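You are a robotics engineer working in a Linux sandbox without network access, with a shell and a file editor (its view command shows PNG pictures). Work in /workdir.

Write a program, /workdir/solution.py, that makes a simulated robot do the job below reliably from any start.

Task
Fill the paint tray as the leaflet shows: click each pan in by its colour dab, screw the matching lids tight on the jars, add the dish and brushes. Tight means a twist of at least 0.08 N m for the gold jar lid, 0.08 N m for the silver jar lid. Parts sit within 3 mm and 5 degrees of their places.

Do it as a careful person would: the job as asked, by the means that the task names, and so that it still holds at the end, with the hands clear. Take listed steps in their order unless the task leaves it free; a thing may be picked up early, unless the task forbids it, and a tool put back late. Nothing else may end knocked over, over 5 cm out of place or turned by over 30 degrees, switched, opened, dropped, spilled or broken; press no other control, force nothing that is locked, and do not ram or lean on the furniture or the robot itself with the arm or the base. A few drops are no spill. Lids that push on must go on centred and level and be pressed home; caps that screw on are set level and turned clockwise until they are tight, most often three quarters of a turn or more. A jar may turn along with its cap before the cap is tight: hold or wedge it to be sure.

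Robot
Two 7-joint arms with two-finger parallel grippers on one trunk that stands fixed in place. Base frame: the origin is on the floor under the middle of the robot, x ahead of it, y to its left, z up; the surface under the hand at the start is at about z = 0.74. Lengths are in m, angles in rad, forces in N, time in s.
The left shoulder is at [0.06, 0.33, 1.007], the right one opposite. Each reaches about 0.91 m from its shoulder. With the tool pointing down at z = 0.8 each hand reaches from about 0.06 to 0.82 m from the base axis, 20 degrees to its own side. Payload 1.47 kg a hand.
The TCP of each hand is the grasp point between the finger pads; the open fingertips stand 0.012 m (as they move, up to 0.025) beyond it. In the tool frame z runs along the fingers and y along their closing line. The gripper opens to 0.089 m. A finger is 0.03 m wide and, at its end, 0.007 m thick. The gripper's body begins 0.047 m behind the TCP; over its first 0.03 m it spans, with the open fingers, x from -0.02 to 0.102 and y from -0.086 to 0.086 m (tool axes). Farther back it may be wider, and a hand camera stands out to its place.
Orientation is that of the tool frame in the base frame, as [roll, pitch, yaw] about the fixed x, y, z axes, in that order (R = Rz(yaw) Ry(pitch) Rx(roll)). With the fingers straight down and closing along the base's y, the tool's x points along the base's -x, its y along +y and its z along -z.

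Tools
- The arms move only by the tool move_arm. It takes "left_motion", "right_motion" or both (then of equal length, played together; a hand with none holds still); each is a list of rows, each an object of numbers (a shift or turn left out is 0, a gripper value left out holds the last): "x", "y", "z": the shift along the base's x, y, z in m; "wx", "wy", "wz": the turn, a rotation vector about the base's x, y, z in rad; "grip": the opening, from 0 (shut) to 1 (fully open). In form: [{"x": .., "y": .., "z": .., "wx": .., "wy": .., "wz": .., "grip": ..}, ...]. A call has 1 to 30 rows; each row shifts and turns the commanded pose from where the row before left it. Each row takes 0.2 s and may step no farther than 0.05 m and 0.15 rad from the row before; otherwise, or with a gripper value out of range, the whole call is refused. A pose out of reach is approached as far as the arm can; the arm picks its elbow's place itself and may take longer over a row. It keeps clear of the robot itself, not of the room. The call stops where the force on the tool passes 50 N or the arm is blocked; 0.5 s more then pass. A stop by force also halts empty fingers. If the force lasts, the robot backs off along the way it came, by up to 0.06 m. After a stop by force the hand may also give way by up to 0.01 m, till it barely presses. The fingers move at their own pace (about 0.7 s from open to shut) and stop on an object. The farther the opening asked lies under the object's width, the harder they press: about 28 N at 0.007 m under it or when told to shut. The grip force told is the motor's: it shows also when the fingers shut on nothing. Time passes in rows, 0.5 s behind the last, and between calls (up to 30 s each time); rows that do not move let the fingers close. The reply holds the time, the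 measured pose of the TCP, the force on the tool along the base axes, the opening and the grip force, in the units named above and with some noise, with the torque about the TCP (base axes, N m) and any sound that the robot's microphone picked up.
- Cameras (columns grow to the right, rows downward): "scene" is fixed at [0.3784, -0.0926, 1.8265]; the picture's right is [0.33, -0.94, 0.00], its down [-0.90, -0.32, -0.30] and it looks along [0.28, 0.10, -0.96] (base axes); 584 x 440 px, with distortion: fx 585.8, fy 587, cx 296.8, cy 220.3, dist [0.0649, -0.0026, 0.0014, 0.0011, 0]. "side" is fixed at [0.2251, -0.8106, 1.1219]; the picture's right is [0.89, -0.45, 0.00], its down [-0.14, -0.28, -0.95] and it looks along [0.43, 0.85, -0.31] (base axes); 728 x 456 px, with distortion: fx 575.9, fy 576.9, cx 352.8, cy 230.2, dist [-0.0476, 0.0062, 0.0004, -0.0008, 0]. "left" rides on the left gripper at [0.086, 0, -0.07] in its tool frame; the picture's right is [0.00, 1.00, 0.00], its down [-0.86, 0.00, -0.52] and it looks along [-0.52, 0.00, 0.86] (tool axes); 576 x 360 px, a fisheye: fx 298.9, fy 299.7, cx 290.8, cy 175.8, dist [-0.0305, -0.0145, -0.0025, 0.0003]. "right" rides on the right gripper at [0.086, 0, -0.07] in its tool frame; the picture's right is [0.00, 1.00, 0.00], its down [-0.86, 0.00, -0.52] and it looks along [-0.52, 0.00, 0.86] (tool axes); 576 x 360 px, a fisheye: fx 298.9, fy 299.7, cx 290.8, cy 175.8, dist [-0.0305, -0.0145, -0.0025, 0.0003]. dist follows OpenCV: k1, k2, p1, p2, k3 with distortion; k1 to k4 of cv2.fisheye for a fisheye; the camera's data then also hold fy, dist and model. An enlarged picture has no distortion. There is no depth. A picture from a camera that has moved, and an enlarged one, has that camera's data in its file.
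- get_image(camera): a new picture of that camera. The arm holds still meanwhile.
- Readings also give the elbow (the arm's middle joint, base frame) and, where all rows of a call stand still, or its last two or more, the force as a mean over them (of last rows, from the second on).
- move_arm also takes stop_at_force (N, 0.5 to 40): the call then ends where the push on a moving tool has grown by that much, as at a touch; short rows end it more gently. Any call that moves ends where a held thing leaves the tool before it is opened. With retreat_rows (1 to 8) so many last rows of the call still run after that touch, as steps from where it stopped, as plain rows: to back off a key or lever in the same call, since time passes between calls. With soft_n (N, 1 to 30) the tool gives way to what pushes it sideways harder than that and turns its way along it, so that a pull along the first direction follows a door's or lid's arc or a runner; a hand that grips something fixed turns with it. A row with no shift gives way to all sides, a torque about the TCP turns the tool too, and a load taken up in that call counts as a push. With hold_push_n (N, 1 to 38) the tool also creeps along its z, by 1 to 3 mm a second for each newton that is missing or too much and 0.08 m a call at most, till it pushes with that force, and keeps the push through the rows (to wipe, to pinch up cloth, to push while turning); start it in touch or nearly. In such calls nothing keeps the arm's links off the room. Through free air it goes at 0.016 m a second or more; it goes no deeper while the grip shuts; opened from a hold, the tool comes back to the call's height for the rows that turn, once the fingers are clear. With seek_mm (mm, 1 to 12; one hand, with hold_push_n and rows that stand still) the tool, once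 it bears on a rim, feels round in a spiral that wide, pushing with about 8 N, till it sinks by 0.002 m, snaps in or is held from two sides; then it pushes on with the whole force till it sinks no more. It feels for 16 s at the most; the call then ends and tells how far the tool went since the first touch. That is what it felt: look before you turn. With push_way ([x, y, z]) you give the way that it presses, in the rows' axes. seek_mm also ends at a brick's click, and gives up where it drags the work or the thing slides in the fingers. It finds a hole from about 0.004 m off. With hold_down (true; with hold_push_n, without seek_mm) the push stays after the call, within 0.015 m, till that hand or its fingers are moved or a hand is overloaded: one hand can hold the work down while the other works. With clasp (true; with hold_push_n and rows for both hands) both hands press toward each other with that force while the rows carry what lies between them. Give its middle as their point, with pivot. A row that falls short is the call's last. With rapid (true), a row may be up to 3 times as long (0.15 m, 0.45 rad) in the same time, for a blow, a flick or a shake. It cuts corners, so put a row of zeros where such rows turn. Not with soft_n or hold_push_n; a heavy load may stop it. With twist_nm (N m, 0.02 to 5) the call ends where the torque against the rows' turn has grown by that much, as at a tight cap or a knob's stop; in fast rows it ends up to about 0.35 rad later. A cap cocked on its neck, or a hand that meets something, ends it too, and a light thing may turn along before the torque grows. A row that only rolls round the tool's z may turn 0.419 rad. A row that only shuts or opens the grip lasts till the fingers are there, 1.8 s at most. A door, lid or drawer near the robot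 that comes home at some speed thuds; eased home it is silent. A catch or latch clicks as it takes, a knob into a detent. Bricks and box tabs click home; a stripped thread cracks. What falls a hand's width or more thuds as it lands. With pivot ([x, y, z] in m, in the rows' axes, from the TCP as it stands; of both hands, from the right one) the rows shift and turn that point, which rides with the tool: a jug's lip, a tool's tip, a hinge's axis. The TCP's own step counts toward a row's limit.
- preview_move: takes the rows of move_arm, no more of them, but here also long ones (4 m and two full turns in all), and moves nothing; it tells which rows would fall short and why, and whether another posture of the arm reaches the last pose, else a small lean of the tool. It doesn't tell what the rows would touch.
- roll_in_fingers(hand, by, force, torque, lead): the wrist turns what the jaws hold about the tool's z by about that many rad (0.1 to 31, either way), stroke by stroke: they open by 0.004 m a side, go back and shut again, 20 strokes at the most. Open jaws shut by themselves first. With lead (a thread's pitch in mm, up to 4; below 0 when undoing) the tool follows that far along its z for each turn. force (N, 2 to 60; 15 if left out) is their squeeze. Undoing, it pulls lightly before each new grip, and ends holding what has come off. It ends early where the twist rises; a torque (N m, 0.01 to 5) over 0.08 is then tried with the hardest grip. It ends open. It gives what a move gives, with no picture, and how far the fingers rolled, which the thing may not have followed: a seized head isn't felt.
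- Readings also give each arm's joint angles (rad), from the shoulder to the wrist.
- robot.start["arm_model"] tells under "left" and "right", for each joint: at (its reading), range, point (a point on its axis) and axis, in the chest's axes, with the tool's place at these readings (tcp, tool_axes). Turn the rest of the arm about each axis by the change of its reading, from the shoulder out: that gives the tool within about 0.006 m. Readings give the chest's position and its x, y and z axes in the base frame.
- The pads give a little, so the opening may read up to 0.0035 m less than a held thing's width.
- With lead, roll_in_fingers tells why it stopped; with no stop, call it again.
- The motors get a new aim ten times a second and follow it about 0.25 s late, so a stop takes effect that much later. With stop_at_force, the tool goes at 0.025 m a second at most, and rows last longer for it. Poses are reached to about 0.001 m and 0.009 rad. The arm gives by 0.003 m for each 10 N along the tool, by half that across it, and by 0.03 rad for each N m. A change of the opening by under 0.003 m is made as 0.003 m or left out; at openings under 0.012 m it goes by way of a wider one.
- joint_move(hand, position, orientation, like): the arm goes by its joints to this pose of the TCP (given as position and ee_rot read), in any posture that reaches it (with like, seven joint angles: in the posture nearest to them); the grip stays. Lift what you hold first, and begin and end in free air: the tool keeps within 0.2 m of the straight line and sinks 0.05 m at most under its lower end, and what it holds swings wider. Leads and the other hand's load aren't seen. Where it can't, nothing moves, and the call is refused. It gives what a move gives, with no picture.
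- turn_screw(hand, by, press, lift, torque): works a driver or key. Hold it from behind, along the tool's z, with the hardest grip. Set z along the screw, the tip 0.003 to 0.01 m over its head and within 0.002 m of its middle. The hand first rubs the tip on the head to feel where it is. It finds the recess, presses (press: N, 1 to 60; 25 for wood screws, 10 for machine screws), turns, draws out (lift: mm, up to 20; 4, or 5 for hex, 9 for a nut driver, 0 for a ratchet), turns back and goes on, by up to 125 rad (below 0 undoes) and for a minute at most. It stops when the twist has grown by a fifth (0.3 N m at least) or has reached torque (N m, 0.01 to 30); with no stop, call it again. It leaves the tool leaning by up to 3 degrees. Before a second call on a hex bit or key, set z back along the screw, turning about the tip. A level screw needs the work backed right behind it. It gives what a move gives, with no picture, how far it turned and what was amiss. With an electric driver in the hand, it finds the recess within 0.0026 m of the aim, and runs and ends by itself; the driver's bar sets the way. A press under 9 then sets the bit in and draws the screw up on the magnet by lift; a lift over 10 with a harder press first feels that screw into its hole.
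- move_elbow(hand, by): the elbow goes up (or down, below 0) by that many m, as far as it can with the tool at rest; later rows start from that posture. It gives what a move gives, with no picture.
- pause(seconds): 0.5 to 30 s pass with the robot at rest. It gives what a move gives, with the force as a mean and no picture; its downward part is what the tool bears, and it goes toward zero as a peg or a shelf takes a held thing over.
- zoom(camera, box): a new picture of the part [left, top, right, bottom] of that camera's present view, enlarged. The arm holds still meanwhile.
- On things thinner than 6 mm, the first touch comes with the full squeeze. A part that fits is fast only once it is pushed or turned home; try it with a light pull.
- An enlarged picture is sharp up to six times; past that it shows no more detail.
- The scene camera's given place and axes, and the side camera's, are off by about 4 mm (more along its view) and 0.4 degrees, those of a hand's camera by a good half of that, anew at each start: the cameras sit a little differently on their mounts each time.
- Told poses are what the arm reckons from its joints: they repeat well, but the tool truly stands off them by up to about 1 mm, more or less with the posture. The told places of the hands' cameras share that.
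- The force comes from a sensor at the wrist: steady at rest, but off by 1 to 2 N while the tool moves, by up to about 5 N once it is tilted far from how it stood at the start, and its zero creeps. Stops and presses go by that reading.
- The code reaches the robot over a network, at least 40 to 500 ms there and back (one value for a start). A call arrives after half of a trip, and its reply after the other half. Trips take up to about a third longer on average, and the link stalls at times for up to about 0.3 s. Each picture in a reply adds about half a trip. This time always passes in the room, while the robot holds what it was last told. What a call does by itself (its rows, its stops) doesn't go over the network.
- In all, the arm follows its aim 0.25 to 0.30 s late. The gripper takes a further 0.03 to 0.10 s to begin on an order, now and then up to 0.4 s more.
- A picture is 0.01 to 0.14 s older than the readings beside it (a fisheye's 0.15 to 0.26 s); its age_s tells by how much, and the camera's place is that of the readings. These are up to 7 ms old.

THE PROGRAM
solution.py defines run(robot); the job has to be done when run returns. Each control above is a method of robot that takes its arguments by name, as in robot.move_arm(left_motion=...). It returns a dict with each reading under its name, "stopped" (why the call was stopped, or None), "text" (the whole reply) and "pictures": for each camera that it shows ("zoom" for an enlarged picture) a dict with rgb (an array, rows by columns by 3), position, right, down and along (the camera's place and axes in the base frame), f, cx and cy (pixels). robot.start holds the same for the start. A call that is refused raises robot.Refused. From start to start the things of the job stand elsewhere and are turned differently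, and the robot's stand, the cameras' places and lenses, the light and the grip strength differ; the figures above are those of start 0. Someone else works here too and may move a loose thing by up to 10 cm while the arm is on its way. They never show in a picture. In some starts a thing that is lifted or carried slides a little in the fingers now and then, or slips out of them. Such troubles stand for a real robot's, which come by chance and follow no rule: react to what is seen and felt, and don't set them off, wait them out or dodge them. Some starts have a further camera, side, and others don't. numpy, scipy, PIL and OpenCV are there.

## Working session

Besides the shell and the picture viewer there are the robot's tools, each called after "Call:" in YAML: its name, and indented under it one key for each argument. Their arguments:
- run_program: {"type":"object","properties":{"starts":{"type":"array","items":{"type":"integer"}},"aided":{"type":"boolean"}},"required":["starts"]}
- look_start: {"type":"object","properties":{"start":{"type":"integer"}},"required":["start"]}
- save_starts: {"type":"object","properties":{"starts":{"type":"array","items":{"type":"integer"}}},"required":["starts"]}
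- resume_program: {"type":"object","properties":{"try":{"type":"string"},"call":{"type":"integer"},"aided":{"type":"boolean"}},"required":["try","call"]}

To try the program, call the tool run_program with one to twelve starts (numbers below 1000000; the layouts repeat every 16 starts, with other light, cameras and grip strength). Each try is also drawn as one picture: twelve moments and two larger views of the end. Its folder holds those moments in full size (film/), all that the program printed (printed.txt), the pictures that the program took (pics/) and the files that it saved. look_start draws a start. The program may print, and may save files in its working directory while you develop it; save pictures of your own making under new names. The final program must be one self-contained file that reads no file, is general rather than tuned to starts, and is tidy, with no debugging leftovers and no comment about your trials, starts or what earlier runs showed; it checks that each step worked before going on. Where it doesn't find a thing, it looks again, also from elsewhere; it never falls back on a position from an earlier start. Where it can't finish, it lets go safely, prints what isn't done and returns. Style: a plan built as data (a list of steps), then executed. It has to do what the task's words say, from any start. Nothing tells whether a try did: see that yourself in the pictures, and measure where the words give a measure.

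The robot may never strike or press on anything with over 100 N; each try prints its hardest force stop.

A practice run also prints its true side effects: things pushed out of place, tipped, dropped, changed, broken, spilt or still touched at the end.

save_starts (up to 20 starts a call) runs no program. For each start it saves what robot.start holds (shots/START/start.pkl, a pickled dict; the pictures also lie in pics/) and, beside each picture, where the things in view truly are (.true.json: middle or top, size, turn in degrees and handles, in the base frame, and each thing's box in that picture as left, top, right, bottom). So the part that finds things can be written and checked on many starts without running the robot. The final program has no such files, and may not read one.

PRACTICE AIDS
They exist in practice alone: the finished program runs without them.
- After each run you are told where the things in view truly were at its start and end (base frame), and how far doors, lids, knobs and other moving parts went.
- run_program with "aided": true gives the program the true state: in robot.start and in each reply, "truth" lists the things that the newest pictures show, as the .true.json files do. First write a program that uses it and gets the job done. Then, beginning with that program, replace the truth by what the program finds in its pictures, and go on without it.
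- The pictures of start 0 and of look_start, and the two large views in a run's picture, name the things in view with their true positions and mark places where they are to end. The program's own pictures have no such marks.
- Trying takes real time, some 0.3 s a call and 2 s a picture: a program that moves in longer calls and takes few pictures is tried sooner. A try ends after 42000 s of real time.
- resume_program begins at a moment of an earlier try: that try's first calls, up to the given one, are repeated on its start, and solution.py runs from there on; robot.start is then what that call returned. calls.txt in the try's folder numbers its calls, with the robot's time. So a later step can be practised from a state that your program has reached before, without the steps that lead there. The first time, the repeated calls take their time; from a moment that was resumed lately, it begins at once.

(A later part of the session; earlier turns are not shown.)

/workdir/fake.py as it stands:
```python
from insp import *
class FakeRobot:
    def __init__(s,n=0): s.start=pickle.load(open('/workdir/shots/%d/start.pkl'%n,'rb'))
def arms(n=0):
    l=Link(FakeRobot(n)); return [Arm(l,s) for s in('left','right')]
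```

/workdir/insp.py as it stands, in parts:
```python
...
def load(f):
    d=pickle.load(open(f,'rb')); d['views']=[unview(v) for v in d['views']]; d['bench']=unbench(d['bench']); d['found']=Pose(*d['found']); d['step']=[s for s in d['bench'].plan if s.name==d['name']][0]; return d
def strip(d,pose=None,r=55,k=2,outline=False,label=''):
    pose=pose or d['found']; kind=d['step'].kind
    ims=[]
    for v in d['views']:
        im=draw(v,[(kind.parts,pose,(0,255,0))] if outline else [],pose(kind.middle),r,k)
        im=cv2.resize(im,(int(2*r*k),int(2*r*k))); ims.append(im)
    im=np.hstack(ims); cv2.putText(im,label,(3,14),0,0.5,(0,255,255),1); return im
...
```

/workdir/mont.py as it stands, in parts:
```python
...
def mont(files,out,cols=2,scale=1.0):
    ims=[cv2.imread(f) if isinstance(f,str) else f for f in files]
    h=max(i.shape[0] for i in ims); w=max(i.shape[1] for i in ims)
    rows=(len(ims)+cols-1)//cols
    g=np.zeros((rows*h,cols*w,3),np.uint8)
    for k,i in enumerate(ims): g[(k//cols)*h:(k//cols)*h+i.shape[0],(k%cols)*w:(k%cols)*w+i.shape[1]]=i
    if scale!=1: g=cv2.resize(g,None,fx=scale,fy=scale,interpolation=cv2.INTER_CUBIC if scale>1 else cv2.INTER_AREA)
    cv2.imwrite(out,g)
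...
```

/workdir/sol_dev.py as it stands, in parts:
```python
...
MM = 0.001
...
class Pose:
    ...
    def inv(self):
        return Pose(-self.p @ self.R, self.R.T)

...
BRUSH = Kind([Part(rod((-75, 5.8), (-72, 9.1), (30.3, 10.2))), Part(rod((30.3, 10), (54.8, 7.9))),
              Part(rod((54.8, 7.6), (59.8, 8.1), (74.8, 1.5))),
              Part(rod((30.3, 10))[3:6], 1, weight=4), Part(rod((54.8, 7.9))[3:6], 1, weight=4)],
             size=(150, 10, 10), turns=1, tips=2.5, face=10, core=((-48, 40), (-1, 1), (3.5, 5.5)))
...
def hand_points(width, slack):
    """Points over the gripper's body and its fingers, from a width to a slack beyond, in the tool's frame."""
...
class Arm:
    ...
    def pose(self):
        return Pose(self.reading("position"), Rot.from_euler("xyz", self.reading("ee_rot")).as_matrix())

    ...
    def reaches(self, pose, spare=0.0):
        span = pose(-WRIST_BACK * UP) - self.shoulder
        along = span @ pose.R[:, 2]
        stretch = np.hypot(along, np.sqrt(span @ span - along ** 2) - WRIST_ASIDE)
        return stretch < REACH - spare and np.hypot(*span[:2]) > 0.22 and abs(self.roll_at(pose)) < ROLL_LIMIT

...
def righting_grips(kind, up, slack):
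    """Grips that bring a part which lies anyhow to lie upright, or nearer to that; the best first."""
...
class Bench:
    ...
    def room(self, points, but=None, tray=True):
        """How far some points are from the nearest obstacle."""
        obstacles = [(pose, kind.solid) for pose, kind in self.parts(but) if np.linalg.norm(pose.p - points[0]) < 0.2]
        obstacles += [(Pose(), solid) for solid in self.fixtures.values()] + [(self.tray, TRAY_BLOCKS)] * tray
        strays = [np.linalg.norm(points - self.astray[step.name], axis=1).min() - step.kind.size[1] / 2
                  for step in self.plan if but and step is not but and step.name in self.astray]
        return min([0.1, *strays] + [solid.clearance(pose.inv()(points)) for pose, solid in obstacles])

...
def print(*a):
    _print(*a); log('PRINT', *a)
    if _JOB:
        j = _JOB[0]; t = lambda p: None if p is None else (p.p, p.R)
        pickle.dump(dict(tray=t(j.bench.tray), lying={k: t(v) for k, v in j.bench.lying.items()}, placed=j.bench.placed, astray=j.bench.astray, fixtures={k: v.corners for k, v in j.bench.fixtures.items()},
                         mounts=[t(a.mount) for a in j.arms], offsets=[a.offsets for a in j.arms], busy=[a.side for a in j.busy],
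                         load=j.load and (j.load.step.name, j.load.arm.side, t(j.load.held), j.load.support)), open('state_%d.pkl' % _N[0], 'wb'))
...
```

Call:
run_program:
  starts: [47,50,51,55,57,60]

```text
start 47: the program ran to its end; ended at 2559 s after 1155 calls; force stops 0; side effects: none; picture: runs/038_start47/film.png
truly, at the start (base frame, m): paint tray middle [0.59, -0.009, 0.755], turned -7.0 degrees; gold wax jar middle [0.52, -0.326, 0.757], turned 143.0 degrees; silver wax jar middle [0.519, -0.257, 0.757], turned -26.0 degrees; mixing dish middle [0.404, -0.459, 0.748], turned 178.0 degrees; blue paintbrush middle [0.689, -0.34, 0.756], turned -90.0 degrees; blue paintbrush middle [0.731, -0.34, 0.756], turned -90.0 degrees; white paint pan middle [0.494, 0.412, 0.746], turned 10.0 degrees; yellow paint pan middle [0.56, 0.261, 0.746], turned -62.0 degrees; orange paint pan middle [0.721, 0.229, 0.746], turned -178.0 degrees; red paint pan middle [0.665, 0.218, 0.746], turned -127.0 degrees; pink paint pan middle [0.736, 0.437, 0.746], turned -29.0 degrees; purple paint pan middle [0.354, 0.031, 0.746], turned -18.0 degrees; blue paint pan middle [0.624, 0.272, 0.746], turned -58.0 degrees; teal paint pan middle [0.421, 0.23, 0.746], turned 151.0 degrees; green paint pan middle [0.763, 0.136, 0.746], turned -85.0 degrees; brown paint pan middle [0.434, 0.279, 0.746], turned 100.0 degrees
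truly, at the end (base frame, m): paint tray middle [0.572, -0.001, 0.755], turned -7.0 degrees; gold wax jar middle [0.632, 0.04, 0.773], turned -96.0 degrees; silver wax jar middle [0.695, 0.032, 0.773], turned 84.0 degrees; mixing dish middle [0.665, -0.052, 0.764], turned 173.0 degrees; blue paintbrush middle [0.516, -0.044, 0.768], turned -7.0 degrees; blue paintbrush middle [0.513, -0.074, 0.768], turned -7.0 degrees; white paint pan middle [0.457, 0.062, 0.762], turned -7.0 degrees; yellow paint pan middle [0.483, 0.058, 0.762], turned -7.0 degrees; orange paint pan middle [0.508, 0.055, 0.762], turned 173.0 degrees; red paint pan middle [0.534, 0.052, 0.762], turned 173.0 degrees; pink paint pan middle [0.56, 0.049, 0.762], turned -7.0 degrees; purple paint pan middle [0.586, 0.046, 0.762], turned -7.0 degrees; blue paint pan middle [0.45, 0.008, 0.762], turned -7.0 degrees; teal paint pan middle [0.476, 0.005, 0.762], turned 173.0 degrees; green paint pan middle [0.502, 0.002, 0.762], turned -7.0 degrees; brown paint pan middle [0.527, -0.002, 0.762], turned 173.0 degrees
white pan: dropped on purpose (tray)
orange pan: the orange pan has slid in the fingers
orange pan: the orange pan has slid in the fingers
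purple pan: dropped on purpose (tray)
brown pan: dropped on purpose (wall)
black pan: dropped on purpose (wall)
gold jar: dropped on purpose (wall)
gold jar: a finger met something at the gold jar
silver jar: it slipped out of the right hand
silver jar: dropped on purpose (place)
gold lid: dropped on purpose (any)
silver lid: dropped on purpose (wall)
dish: dropped on purpose (tray)
first brush: it slipped out of the right hand
second brush: dropped on purpose (wall)
The tray is filled.

start 50: the program ran to its end; ended at 2250 s after 1090 calls; force stops 0; side effects: none; picture: runs/038_start50/film.png
truly, at the start (base frame, m): paint tray middle [0.676, -0.099, 0.755], turned -88.0 degrees; gold wax jar middle [0.467, -0.419, 0.757], turned -94.0 degrees; silver wax jar middle [0.445, -0.175, 0.757], turned -98.0 degrees; mixing dish middle [0.55, -0.546, 0.748], turned -36.0 degrees; blue paintbrush middle [0.739, -0.39, 0.756], turned -90.0 degrees; blue paintbrush middle [0.781, -0.39, 0.756], turned -90.0 degrees; white paint pan middle [0.753, 0.349, 0.746], turned -58.0 degrees; yellow paint pan middle [0.405, 0.206, 0.746], turned -44.0 degrees; orange paint pan middle [0.745, 0.168, 0.746], turned -118.0 degrees; red paint pan middle [0.692, 0.112, 0.746], turned -157.0 degrees; pink paint pan middle [0.637, 0.341, 0.746], turned 167.0 degrees; purple paint pan middle [0.475, 0.004, 0.746], turned 48.0 degrees; blue paint pan middle [0.537, 0.244, 0.746], turned -125.0 degrees; teal paint pan middle [0.498, 0.109, 0.746], turned -168.0 degrees; green paint pan middle [0.814, 0.069, 0.746], turned 32.0 degrees; brown paint pan middle [0.682, 0.301, 0.746], turned -154.0 degrees
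truly, at the end (base frame, m): paint tray middle [0.638, -0.112, 0.755], turned -89.0 degrees; gold wax jar middle [0.687, -0.167, 0.773], turned -180.0 degrees; silver wax jar middle [0.688, -0.23, 0.773], turned -88.0 degrees; mixing dish middle [0.6, -0.212, 0.764], turned 91.0 degrees; blue paintbrush middle [0.587, -0.064, 0.768], turned -89.0 degrees; blue paintbrush middle [0.558, -0.065, 0.768], turned -89.0 degrees; white paint pan middle [0.684, 0.011, 0.762], turned -89.0 degrees; yellow paint pan middle [0.684, -0.015, 0.762], turned -89.0 degrees; orange paint pan middle [0.685, -0.041, 0.762], turned -89.0 degrees; red paint pan middle [0.685, -0.067, 0.762], turned -89.0 degrees; pink paint pan middle [0.686, -0.093, 0.762], turned -90.0 degrees; purple paint pan middle [0.686, -0.119, 0.762], turned -89.0 degrees; blue paint pan middle [0.63, 0.01, 0.762], turned 91.0 degrees; teal paint pan middle [0.63, -0.016, 0.762], turned 91.0 degrees; green paint pan middle [0.631, -0.042, 0.762], turned 91.0 degrees; brown paint pan middle [0.631, -0.068, 0.762], turned 91.0 degrees
white pan: dropped on purpose (tray)
purple pan: dropped on purpose (tray)
brown pan: dropped on purpose (tray)
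black pan: dropped on purpose (tray)
gold jar: dropped on purpose (tray)
silver jar: dropped on purpose (wall)
gold lid: dropped on purpose (wall)
silver lid: dropped on purpose (tray)
dish: dropped on purpose (wall)
first brush: dropped on purpose (tray)
second brush: dropped on purpose (place)
The tray is filled.

start 51: the program ran to its end; ended at 2369 s after 1151 calls; force stops 0; side effects: none; picture: runs/038_start51/film.png
truly, at the start (base frame, m): paint tray middle [0.629, -0.148, 0.755], turned 12.0 degrees; gold wax jar middle [0.522, -0.418, 0.757], turned -152.0 degrees; silver wax jar middle [0.516, -0.334, 0.757], turned -105.0 degrees; mixing dish middle [0.652, -0.526, 0.748], turned 89.0 degrees; blue paintbrush middle [0.689, -0.39, 0.756], turned -90.0 degrees; blue paintbrush middle [0.731, -0.39, 0.756], turned -90.0 degrees; white paint pan middle [0.542, 0.244, 0.746], turned -152.0 degrees; yellow paint pan middle [0.42, 0.204, 0.746], turned 24.0 degrees; orange paint pan middle [0.773, 0.086, 0.746], turned 8.0 degrees; red paint pan middle [0.711, 0.064, 0.746], turned 155.0 degrees; pink paint pan middle [0.628, 0.332, 0.746], turned 130.0 degrees; purple paint pan middle [0.434, 0.056, 0.746], turned 103.0 degrees; blue paint pan middle [0.523, 0.114, 0.746], turned 134.0 degrees; teal paint pan middle [0.549, 0.038, 0.746], turned -68.0 degrees; green paint pan middle [0.684, 0.117, 0.746], turned 26.0 degrees; brown paint pan middle [0.479, 0.232, 0.746], turned 94.0 degrees
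truly, at the end (base frame, m): paint tray middle [0.609, -0.156, 0.755], turned 12.0 degrees; gold wax jar middle [0.653, -0.098, 0.773], turned 11.0 degrees; silver wax jar middle [0.715, -0.085, 0.773], turned 103.0 degrees; mixing dish middle [0.713, -0.176, 0.764], turned -168.0 degrees; blue paintbrush middle [0.571, -0.215, 0.768], turned 12.0 degrees; blue paintbrush middle [0.577, -0.245, 0.768], turned 12.0 degrees; white paint pan middle [0.48, -0.134, 0.762], turned -168.0 degrees; yellow paint pan middle [0.506, -0.129, 0.762], turned 12.0 degrees; orange paint pan middle [0.531, -0.124, 0.762], turned 12.0 degrees; red paint pan middle [0.556, -0.118, 0.762], turned 12.0 degrees; pink paint pan middle [0.582, -0.113, 0.762], turned -168.0 degrees; purple paint pan middle [0.607, -0.107, 0.762], turned -168.0 degrees; blue paint pan middle [0.491, -0.187, 0.762], turned -168.0 degrees; teal paint pan middle [0.517, -0.182, 0.762], turned 12.0 degrees; green paint pan middle [0.542, -0.176, 0.762], turned 12.0 degrees; brown paint pan middle [0.568, -0.171, 0.762], turned -168.0 degrees
white pan: dropped on purpose (wall)
purple pan: dropped on purpose (tray)
brown pan: dropped on purpose (tray)
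black pan: dropped on purpose (any)
gold jar: dropped on purpose (wall)
silver jar: dropped on purpose (wall)
gold lid: dropped on purpose (place)
silver lid: dropped on purpose (wall)
dish: dropped on purpose (tray)
first brush: dropped on purpose (tray)
second brush: dropped on purpose (wall)
The tray is filled.

start 55: the program ran to its end; ended at 2394 s after 1098 calls; force stops 0; side effects: none; picture: runs/038_start55/film.png
truly, at the start (base frame, m): paint tray middle [0.503, 0.047, 0.755], turned 17.0 degrees; gold wax jar middle [0.419, -0.236, 0.757], turned 29.0 degrees; silver wax jar middle [0.495, -0.204, 0.757], turned -110.0 degrees; mixing dish middle [0.635, -0.38, 0.748], turned 113.0 degrees; blue paintbrush middle [0.689, -0.24, 0.756], turned -90.0 degrees; blue paintbrush middle [0.731, -0.24, 0.756], turned -90.0 degrees; white paint pan middle [0.62, 0.539, 0.746], turned -144.0 degrees; yellow paint pan middle [0.388, 0.353, 0.746], turned -20.0 degrees; orange paint pan middle [0.695, 0.316, 0.746], turned -26.0 degrees; red paint pan middle [0.624, 0.239, 0.746], turned -90.0 degrees; pink paint pan middle [0.766, 0.473, 0.746], turned 144.0 degrees; purple paint pan middle [0.534, 0.305, 0.746], turned -5.0 degrees; blue paint pan middle [0.627, 0.353, 0.746], turned 101.0 degrees; teal paint pan middle [0.432, 0.269, 0.746], turned -161.0 degrees; green paint pan middle [0.67, 0.248, 0.746], turned -164.0 degrees; brown paint pan middle [0.517, 0.444, 0.746], turned 45.0 degrees
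truly, at the end (base frame, m): paint tray middle [0.504, 0.048, 0.755], turned 17.0 degrees; gold wax jar middle [0.543, 0.109, 0.773], turned 19.0 degrees; silver wax jar middle [0.603, 0.128, 0.773], turned -162.0 degrees; mixing dish middle [0.61, 0.039, 0.764], turned -163.0 degrees; blue paintbrush middle [0.471, -0.014, 0.768], turned 17.0 degrees; blue paintbrush middle [0.481, -0.043, 0.768], turned 17.0 degrees; white paint pan middle [0.374, 0.058, 0.762], turned 17.0 degrees; yellow paint pan middle [0.399, 0.066, 0.762], turned 17.0 degrees; orange paint pan middle [0.423, 0.073, 0.762], turned 17.0 degrees; red paint pan middle [0.448, 0.081, 0.762], turned 17.0 degrees; pink paint pan middle [0.473, 0.088, 0.762], turned -163.0 degrees; purple paint pan middle [0.498, 0.096, 0.762], turned -163.0 degrees; blue paint pan middle [0.389, 0.006, 0.762], turned -163.0 degrees; teal paint pan middle [0.414, 0.014, 0.762], turned -163.0 degrees; green paint pan middle [0.439, 0.021, 0.762], turned -163.0 degrees; brown paint pan middle [0.464, 0.029, 0.762], turned 17.0 degrees
white pan: dropped on purpose (tray)
purple pan: dropped on purpose (tray)
brown pan: dropped on purpose (wall)
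black pan: dropped on purpose (wall)
gold jar: dropped on purpose (place)
silver jar: dropped on purpose (tray)
gold lid: dropped on purpose (tray)
silver lid: dropped on purpose (wall)
dish: dropped on purpose (wall)
first brush: dropped on purpose (tray)
second brush: dropped on purpose (tray)
The tray is filled.

start 57: the program ran to its end; ended at 2483 s after 1153 calls; force stops 0; side effects: none; picture: runs/038_start57/film.png
truly, at the start (base frame, m): paint tray middle [0.587, -0.148, 0.755], turned -90.0 degrees; gold wax jar middle [0.407, -0.404, 0.757], turned -120.0 degrees; silver wax jar middle [0.499, -0.377, 0.757], turned 144.0 degrees; mixing dish middle [0.592, -0.608, 0.748], turned -87.0 degrees; blue paintbrush middle [0.689, -0.44, 0.756], turned -90.0 degrees; blue paintbrush middle [0.731, -0.44, 0.756], turned -90.0 degrees; white paint pan middle [0.507, 0.293, 0.746], turned -13.0 degrees; yellow paint pan middle [0.647, 0.237, 0.746], turned -56.0 degrees; orange paint pan middle [0.695, 0.132, 0.746], turned -62.0 degrees; red paint pan middle [0.739, -0.003, 0.746], turned 124.0 degrees; pink paint pan middle [0.605, 0.348, 0.746], turned 102.0 degrees; purple paint pan middle [0.438, 0.096, 0.746], turned 126.0 degrees; blue paint pan middle [0.594, 0.234, 0.746], turned -91.0 degrees; teal paint pan middle [0.519, 0.1, 0.746], turned 132.0 degrees; green paint pan middle [0.614, 0.072, 0.746], turned 112.0 degrees; brown paint pan middle [0.498, 0.186, 0.746], turned 161.0 degrees
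truly, at the end (base frame, m): paint tray middle [0.587, -0.148, 0.755], turned -91.0 degrees; gold wax jar middle [0.635, -0.204, 0.773], turned 90.0 degrees; silver wax jar middle [0.634, -0.266, 0.773], turned -179.0 degrees; mixing dish middle [0.546, -0.245, 0.764], turned 89.0 degrees; blue paintbrush middle [0.605, -0.237, 0.764], turned -91.0 degrees; blue paintbrush middle [0.508, -0.096, 0.768], turned -91.0 degrees; white paint pan middle [0.637, -0.027, 0.762], turned -91.0 degrees; yellow paint pan middle [0.637, -0.053, 0.762], turned -91.0 degrees; orange paint pan middle [0.636, -0.079, 0.762], turned 89.0 degrees; red paint pan middle [0.636, -0.105, 0.762], turned -91.0 degrees; pink paint pan middle [0.636, -0.131, 0.762], turned -91.0 degrees; purple paint pan middle [0.635, -0.157, 0.762], turned 89.0 degrees; blue paint pan middle [0.583, -0.026, 0.762], turned -91.0 degrees; teal paint pan middle [0.583, -0.052, 0.762], turned 89.0 degrees; green paint pan middle [0.582, -0.078, 0.762], turned 89.0 degrees; brown paint pan middle [0.582, -0.104, 0.762], turned 89.0 degrees
white pan: dropped on purpose (place)
purple pan: dropped on purpose (place)
brown pan: dropped on purpose (tray)
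black pan: dropped on purpose (place)
gold jar: dropped on purpose (wall)
silver jar: dropped on purpose (tray)
gold lid: dropped on purpose (tray)
silver lid: dropped on purpose (any)
dish: dropped on purpose (place)
first brush: dropped on purpose (tray)
first brush: no hand can get at the first brush
first brush: no hand can get at the first brush
first brush: no hand can get at the first brush
first brush: no hand can get at the first brush
first brush: no hand can get at the first brush
second brush: dropped on purpose (tray)
Not done: first brush

start 60: the program ran to its end; ended at 3271 s after 1295 calls; force stops 0; side effects: none; picture: runs/038_start60/film.png
truly, at the start (base frame, m): paint tray middle [0.579, 0.019, 0.755], turned -164.0 degrees; gold wax jar middle [0.57, -0.192, 0.757], turned 5.0 degrees; silver wax jar middle [0.422, -0.199, 0.757], turned 115.0 degrees; mixing dish middle [0.364, -0.388, 0.748], turned -55.0 degrees; blue paintbrush middle [0.689, -0.29, 0.756], turned -90.0 degrees; blue paintbrush middle [0.731, -0.29, 0.756], turned -90.0 degrees; white paint pan middle [0.687, 0.492, 0.746], turned -96.0 degrees; yellow paint pan middle [0.466, 0.251, 0.746], turned -101.0 degrees; orange paint pan middle [0.877, 0.253, 0.746], turned 96.0 degrees; red paint pan middle [0.657, 0.208, 0.746], turned 109.0 degrees; pink paint pan middle [0.789, 0.388, 0.746], turned -173.0 degrees; purple paint pan middle [0.604, 0.219, 0.746], turned 91.0 degrees; blue paint pan middle [0.574, 0.337, 0.746], turned -73.0 degrees; teal paint pan middle [0.552, 0.193, 0.746], turned 101.0 degrees; green paint pan middle [0.763, 0.281, 0.746], turned -67.0 degrees; brown paint pan middle [0.488, 0.42, 0.746], turned 125.0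 degrees
truly, at the end (base frame, m): paint tray middle [0.559, 0.041, 0.755], turned -164.0 degrees; gold wax jar middle [0.519, -0.02, 0.773], turned 16.0 degrees; silver wax jar middle [0.458, -0.037, 0.773], turned 107.0 degrees; mixing dish middle [0.454, 0.054, 0.764], turned 16.0 degrees; blue paintbrush middle [0.584, 0.026, 0.761], turned -167.0 degrees; blue paintbrush middle [0.592, 0.103, 0.768], turned -164.0 degrees; white paint pan middle [0.689, 0.027, 0.762], turned -164.0 degrees; yellow paint pan middle [0.664, 0.021, 0.762], turned -164.0 degrees; orange paint pan middle [0.639, 0.014, 0.762], turned 16.0 degrees; red paint pan middle [0.614, 0.007, 0.762], turned -164.0 degrees; pink paint pan middle [0.589, 0.0, 0.762], turned -165.0 degrees; purple paint pan middle [0.564, -0.007, 0.762], turned -165.0 degrees; blue paint pan middle [0.675, 0.08, 0.762], turned 16.0 degrees; teal paint pan middle [0.65, 0.073, 0.762], turned -165.0 degrees; green paint pan middle [0.625, 0.066, 0.762], turned 15.0 degrees; brown paint pan middle [0.6, 0.059, 0.762], turned -164.0 degrees
white pan: dropped on purpose (tray)
yellow pan: the yellow pan has slid in the fingers
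purple pan: dropped on purpose (tray)
brown pan: dropped on purpose (any)
black pan: dropped on purpose (place)
gold jar: it slipped out of the right hand
silver jar: dropped on purpose (place)
gold lid: dropped on purpose (tray)
silver lid: dropped on purpose (wall)
dish: dropped on purpose (tray)
first brush: dropped on purpose (tray)
second brush: dropped on purpose (tray)
second brush: no hand can get at the second brush
second brush: the fingers did not close on the second brush as they should
second brush: no hand can get at the second brush
second brush: no hand can get at the second brush
second brush: no hand can get at the second brush
Not done: second brush
```

```bash
cd /workdir && cat > t16.py <<'E'
from fake import *
import time
ims=[]
for run,name,lay in (('038_start57','first brush',9),('038_start60','second brush',12)):
    fs=[f for f in sorted(glob.glob('runs/%s/insp_*.pkl'%run)) if pickle.load(open(f,'rb'))['name']==name]
    for f in fs:
        d=load(f); print(f,fmt(d['bench'].tray.inv()*d['found']),'%.2f'%d['score'])
    d=max((load(f) for f in fs),key=lambda d:d['score']); B=d['bench']; B.arms=arms(lay); step=d['step']; pose=d['found']
    for slack in (3.5,2.0,1.5):
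        best=(-1,None); n=0
        for g in righting_grips(BRUSH,pose.R[2],slack*MM):
            tool=pose*g.hold
            if any(a.reaches(tool) for a in B.arms):
                r=B.room(tool(hand_points(g.width,slack*MM)),step); n+=1
                if r>best[0]: best=(r,g)
        print('  ',slack,n,'%.1f'%(best[0]/MM),best[1] and ('%.1f'%best[1].cost,fmt(best[1].hold)))
    ims.append(strip(d,r=200,k=1.0))
mont(ims,'v/a.png',1,1)
E
python t16.py; for s in 57 60; do awk '/^PERFORM (first|second)/{f=1} f' runs/038_start$s/log.txt | grep -E "^(inspect|way_to_right|PRINT|RELAY|TAKE|DROP)" | cut -c1-140 | head -24; echo; done
```

```text
runs/038_start57/insp_0919.pkl <88.26 18.69 4.92|0.1 0.7> 0.96
runs/038_start57/insp_0925.pkl <-55.38 81.75 24.56|-9.2 15.3> -0.62
runs/038_start57/insp_0932.pkl <113.13 18.19 3.02|-0.2 1.2> 0.01
runs/038_start57/insp_0951.pkl <89.66 19.44 2.87|-0.3 2.4> 1.22
runs/038_start57/insp_0973.pkl <88.58 18.31 4.64|0.1 1.1> 0.50
runs/038_start57/insp_0979.pkl <113.60 18.49 4.25|-0.1 1.4> 0.16
runs/038_start57/insp_0985.pkl <-70.54 81.35 13.69|171.0 13.6> -0.66
runs/038_start57/insp_1004.pkl <88.77 18.85 3.90|-0.0 2.4> 1.17
runs/038_start57/insp_1010.pkl <159.29 -10.82 1.04|90.0 0.0> 0.66
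runs/038_start57/insp_1016.pkl <-49.44 76.71 20.08|-9.3 13.1> -0.51
runs/038_start57/insp_1038.pkl <90.11 17.18 -0.09|-0.6 2.3> 0.41
runs/038_start57/insp_1044.pkl <113.78 18.18 3.35|0.1 1.7> 0.19
runs/038_start57/insp_1050.pkl <-52.35 79.92 24.38|-9.6 14.4> -0.42
runs/038_start57/insp_1056.pkl <89.27 18.68 3.38|-0.3 2.6> 1.11
   3.5 7468 -2.4 ('1.8', '<-2.01 -0.00 28.56|0.0 177.6>')
   2.0 7468 -2.4 ('1.8', '<-2.01 -0.00 28.56|0.0 177.6>')
   1.5 7468 -2.4 ('1.8', '<-2.01 -0.00 28.56|0.0 177.6>')
runs/038_start60/insp_1054.pkl <56.24 316.18 -16.81|35.9 0.1> 2.42
runs/038_start60/insp_1083.pkl <-21.26 21.68 1.88|-4.5 5.6> 0.81
runs/038_start60/insp_1090.pkl <4.30 20.07 -1.32|-4.0 0.5> 0.65
runs/038_start60/insp_1101.pkl <-45.49 -52.30 -2.22|3.0 2.1> -0.19
runs/038_start60/insp_1123.pkl <-17.79 22.94 4.85|-0.8 4.7> 1.02
runs/038_start60/insp_1133.pkl <4.29 20.49 0.06|-2.3 2.0> 0.80
runs/038_start60/insp_1144.pkl <-459.45 -146.64 23.43|111.9 18.4> -0.16
runs/038_start60/insp_1172.pkl <-18.77 23.22 4.61|179.3 4.1> 0.77
runs/038_start60/insp_1179.pkl <3.70 20.95 0.74|-1.6 3.4> 0.47
runs/038_start60/insp_1189.pkl <-20.14 22.97 1.33|-0.7 1.0> 0.88
runs/038_start60/insp_1211.pkl <-20.87 21.63 0.02|-3.6 2.0> 0.91
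runs/038_start60/insp_1221.pkl <3.81 19.93 3.33|-4.0 4.0> 0.60
runs/038_start60/insp_1232.pkl <-451.71 -150.87 27.79|112.3 18.3> -0.10
runs/038_start60/insp_1251.pkl <-20.97 22.20 0.85|-4.1 3.6> 0.82
runs/038_start60/insp_1262.pkl <4.29 20.76 -1.13|-3.8 1.4> 0.50
runs/038_start60/insp_1272.pkl <-185.95 -582.50 -18.61|164.6 0.1> -0.10
   3.5 7010 62.2 ('5.8', '<55.39 -0.00 20.79|180.0 145.8>')
   2.0 7010 62.2 ('5.8', '<55.39 -0.00 20.79|180.0 145.8>')
   1.5 7010 62.2 ('5.8', '<55.39 -0.00 20.79|180.0 145.8>')
TAKE first brush right grip<0.0 0.0 27.3|180.0 180.0> w10 c0.0 rest
DROP tray
PRINT first brush: dropped on purpose (tray)
inspect first brush -> (<605.3 -237.6 760.9|-90.3 0.7> 0.9564) [23s]
inspect first brush -> (<669.4 -94.4 780.6|-99.6 15.3> -0.6199) [26s]
inspect first brush -> (<604.6 -262.4 759.0|-90.6 1.2> 0.0084) [23s]
way_to_right first brush ->  [28s]
way_to_right first brush ->  [38s]
PRINT first brush: no hand can get at the first brush
inspect first brush -> (<605.7 -238.6 758.9|-90.8 2.4> 1.2151) [20s]
way_to_right first brush ->  [41s]
way_to_right first brush ->  [33s]
PRINT first brush: no hand can get at the first brush
inspect first brush -> (<605.0 -237.4 760.6|-90.3 1.1> 0.5033) [18s]
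inspect first brush -> (<605.0 -262.5 760.3|-90.6 1.4> 0.1594) [26s]
inspect first brush -> (<669.3 -78.8 769.7|80.6 13.6> -0.6636) [32s]
way_to_right first brush ->  [30s]
way_to_right first brush ->  [29s]
PRINT first brush: no hand can get at the first brush
inspect first brush -> (<605.5 -238.1 759.9|-90.5 2.4> 1.1739) [20s]
inspect first brush -> (<575.3 -308.4 757.0|-0.5 0.0> 0.6564) [27s]
inspect first brush -> (<664.5 -100.3 776.1|-99.7 13.1> -0.5126) [28s]
way_to_right first brush ->  [31s]
way_to_right first brush ->  [32s]

TAKE first brush right grip<0.0 0.0 27.3|180.0 180.0> w10 c0.0 rest
DROP tray
PRINT first brush: dropped on purpose (tray)
inspect first brush -> (<738.0 -206.8 739.5|-156.6 0.2> 1.6757) [23s]
RELAY first brush
way_to_right first brush -> (right grip<-7.2 0.0 30.6|180.0 157.1> w10 c2.8 rest<7.2 0.0 30.7|0.0 157.1>) 
TAKE first brush right grip<-7.2 0.0 30.6|180.0 157.1> w10 c2.8 rest<7.2 0.0 30.7|0.0 157.1>
inspect first brush -> (<709.3 -139.9 739.5|-163.9 0.0> 2.5595) [30s]
TAKE first brush right grip<0.0 0.0 27.3|180.0 180.0> w10 c0.0 rest
RELAY second brush
way_to_right second brush -> (right grip<-11.0 0.0 26.8|180.0 180.0> w10 c0.6 rest<11.0 0.0 26.9|0.0 180.0>) 
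TAKE second brush right grip<-11.0 0.0 26.8|180.0 180.0> w10 c0.6 rest<11.0 0.0 26.9|0.0 180.0>
inspect second brush -> (<588.6 -278.6 739.2|-128.6 0.1> 2.4199) [27s]
TAKE second brush right grip<0.0 0.0 27.3|180.0 180.0> w10 c0.0 rest
DROP tray
PRINT second brush: dropped on purpose (tray)
inspect second brush -> (<584.8 25.7 757.9|-169.1 5.6> 0.8147) [22s]
inspect second brush -> (<559.7 20.5 754.7|-168.6 0.5> 0.6508) [28s]
inspect second brush -> (<588.4 103.5 753.8|-161.5 2.1> -0.1933) [34s]
way_to_right second brush ->  [31s]
way_to_right second brush ->  [33s]
PRINT second brush: no hand can get at the second brush
inspect second brush -> (<582.0 23.8 760.8|-165.3 4.7> 1.0161) [20s]
inspect second brush -> (<560.1 20.3 756.1|-166.8 2.0> 0.8047) [32s]
```

View /workdir/v/a.png

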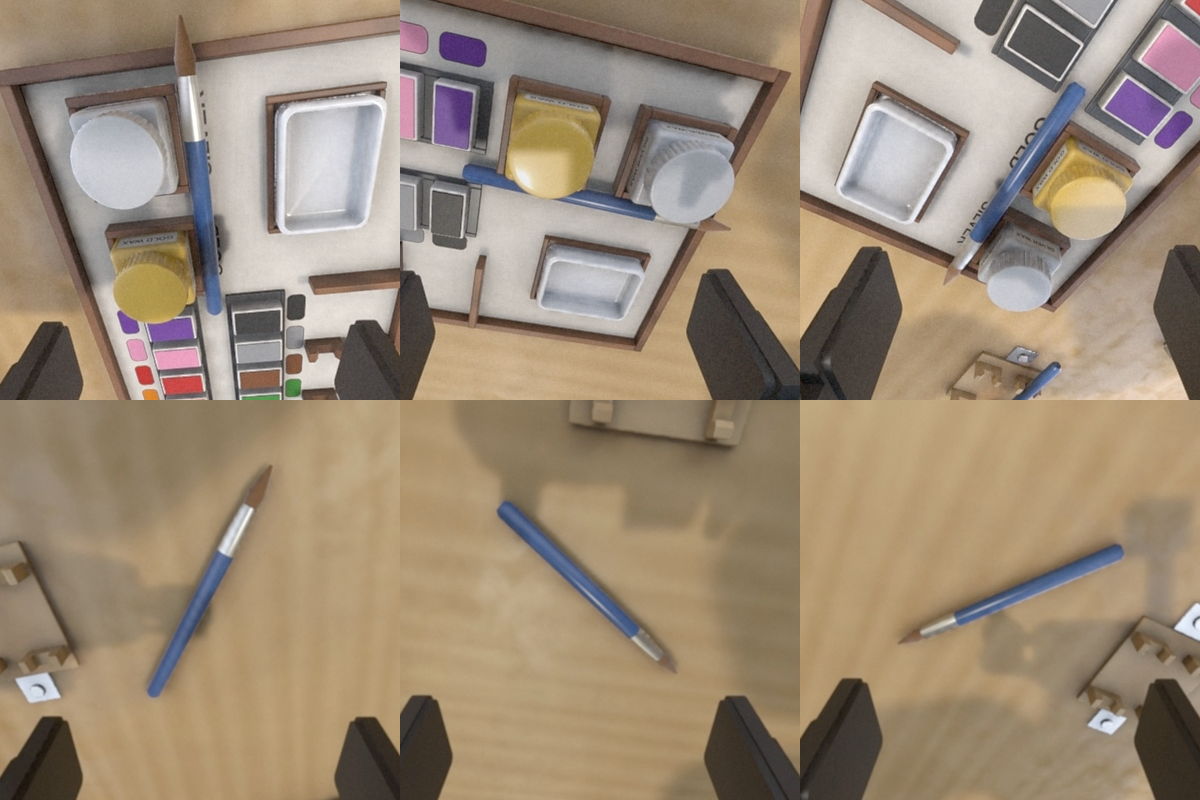

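```bash
cd /workdir && cat build.sh && ./build.sh && wc -l solution.py src/*.py && awk 'length>120' solution.py | head && grep -n "open(\|imwrite\|pickle\|np.save\|np.load\|truth" solution.py | head
```

```text
#!/bin/bash
# usage: build.sh extra files...
cd /workdir; cat src/a_geom.py src/b_view.py src/c_models.py src/d_arm.py src/e_survey.py src/e_track.py $(ls src/f_*.py src/g_*.py 2>/dev/null) "$@" > solution.py; cp solution.py sol_dev.py
  2015 solution.py
   150 src/a_geom.py
   219 src/b_view.py
    85 src/c_models.py
   263 src/d_arm.py
    30 src/devdrop.py
   105 src/devlog.py
   190 src/e_survey.py
    21 src/e_survey0.py
   190 src/e_track.py
    50 src/exp1.py
    72 src/exp2.py
    10 src/exp3.py
    10 src/exp4.py
    33 src/exp5.py
     8 src/exp6.py
   328 src/f_plan.py
   590 src/g_job.py
  4369 total
```

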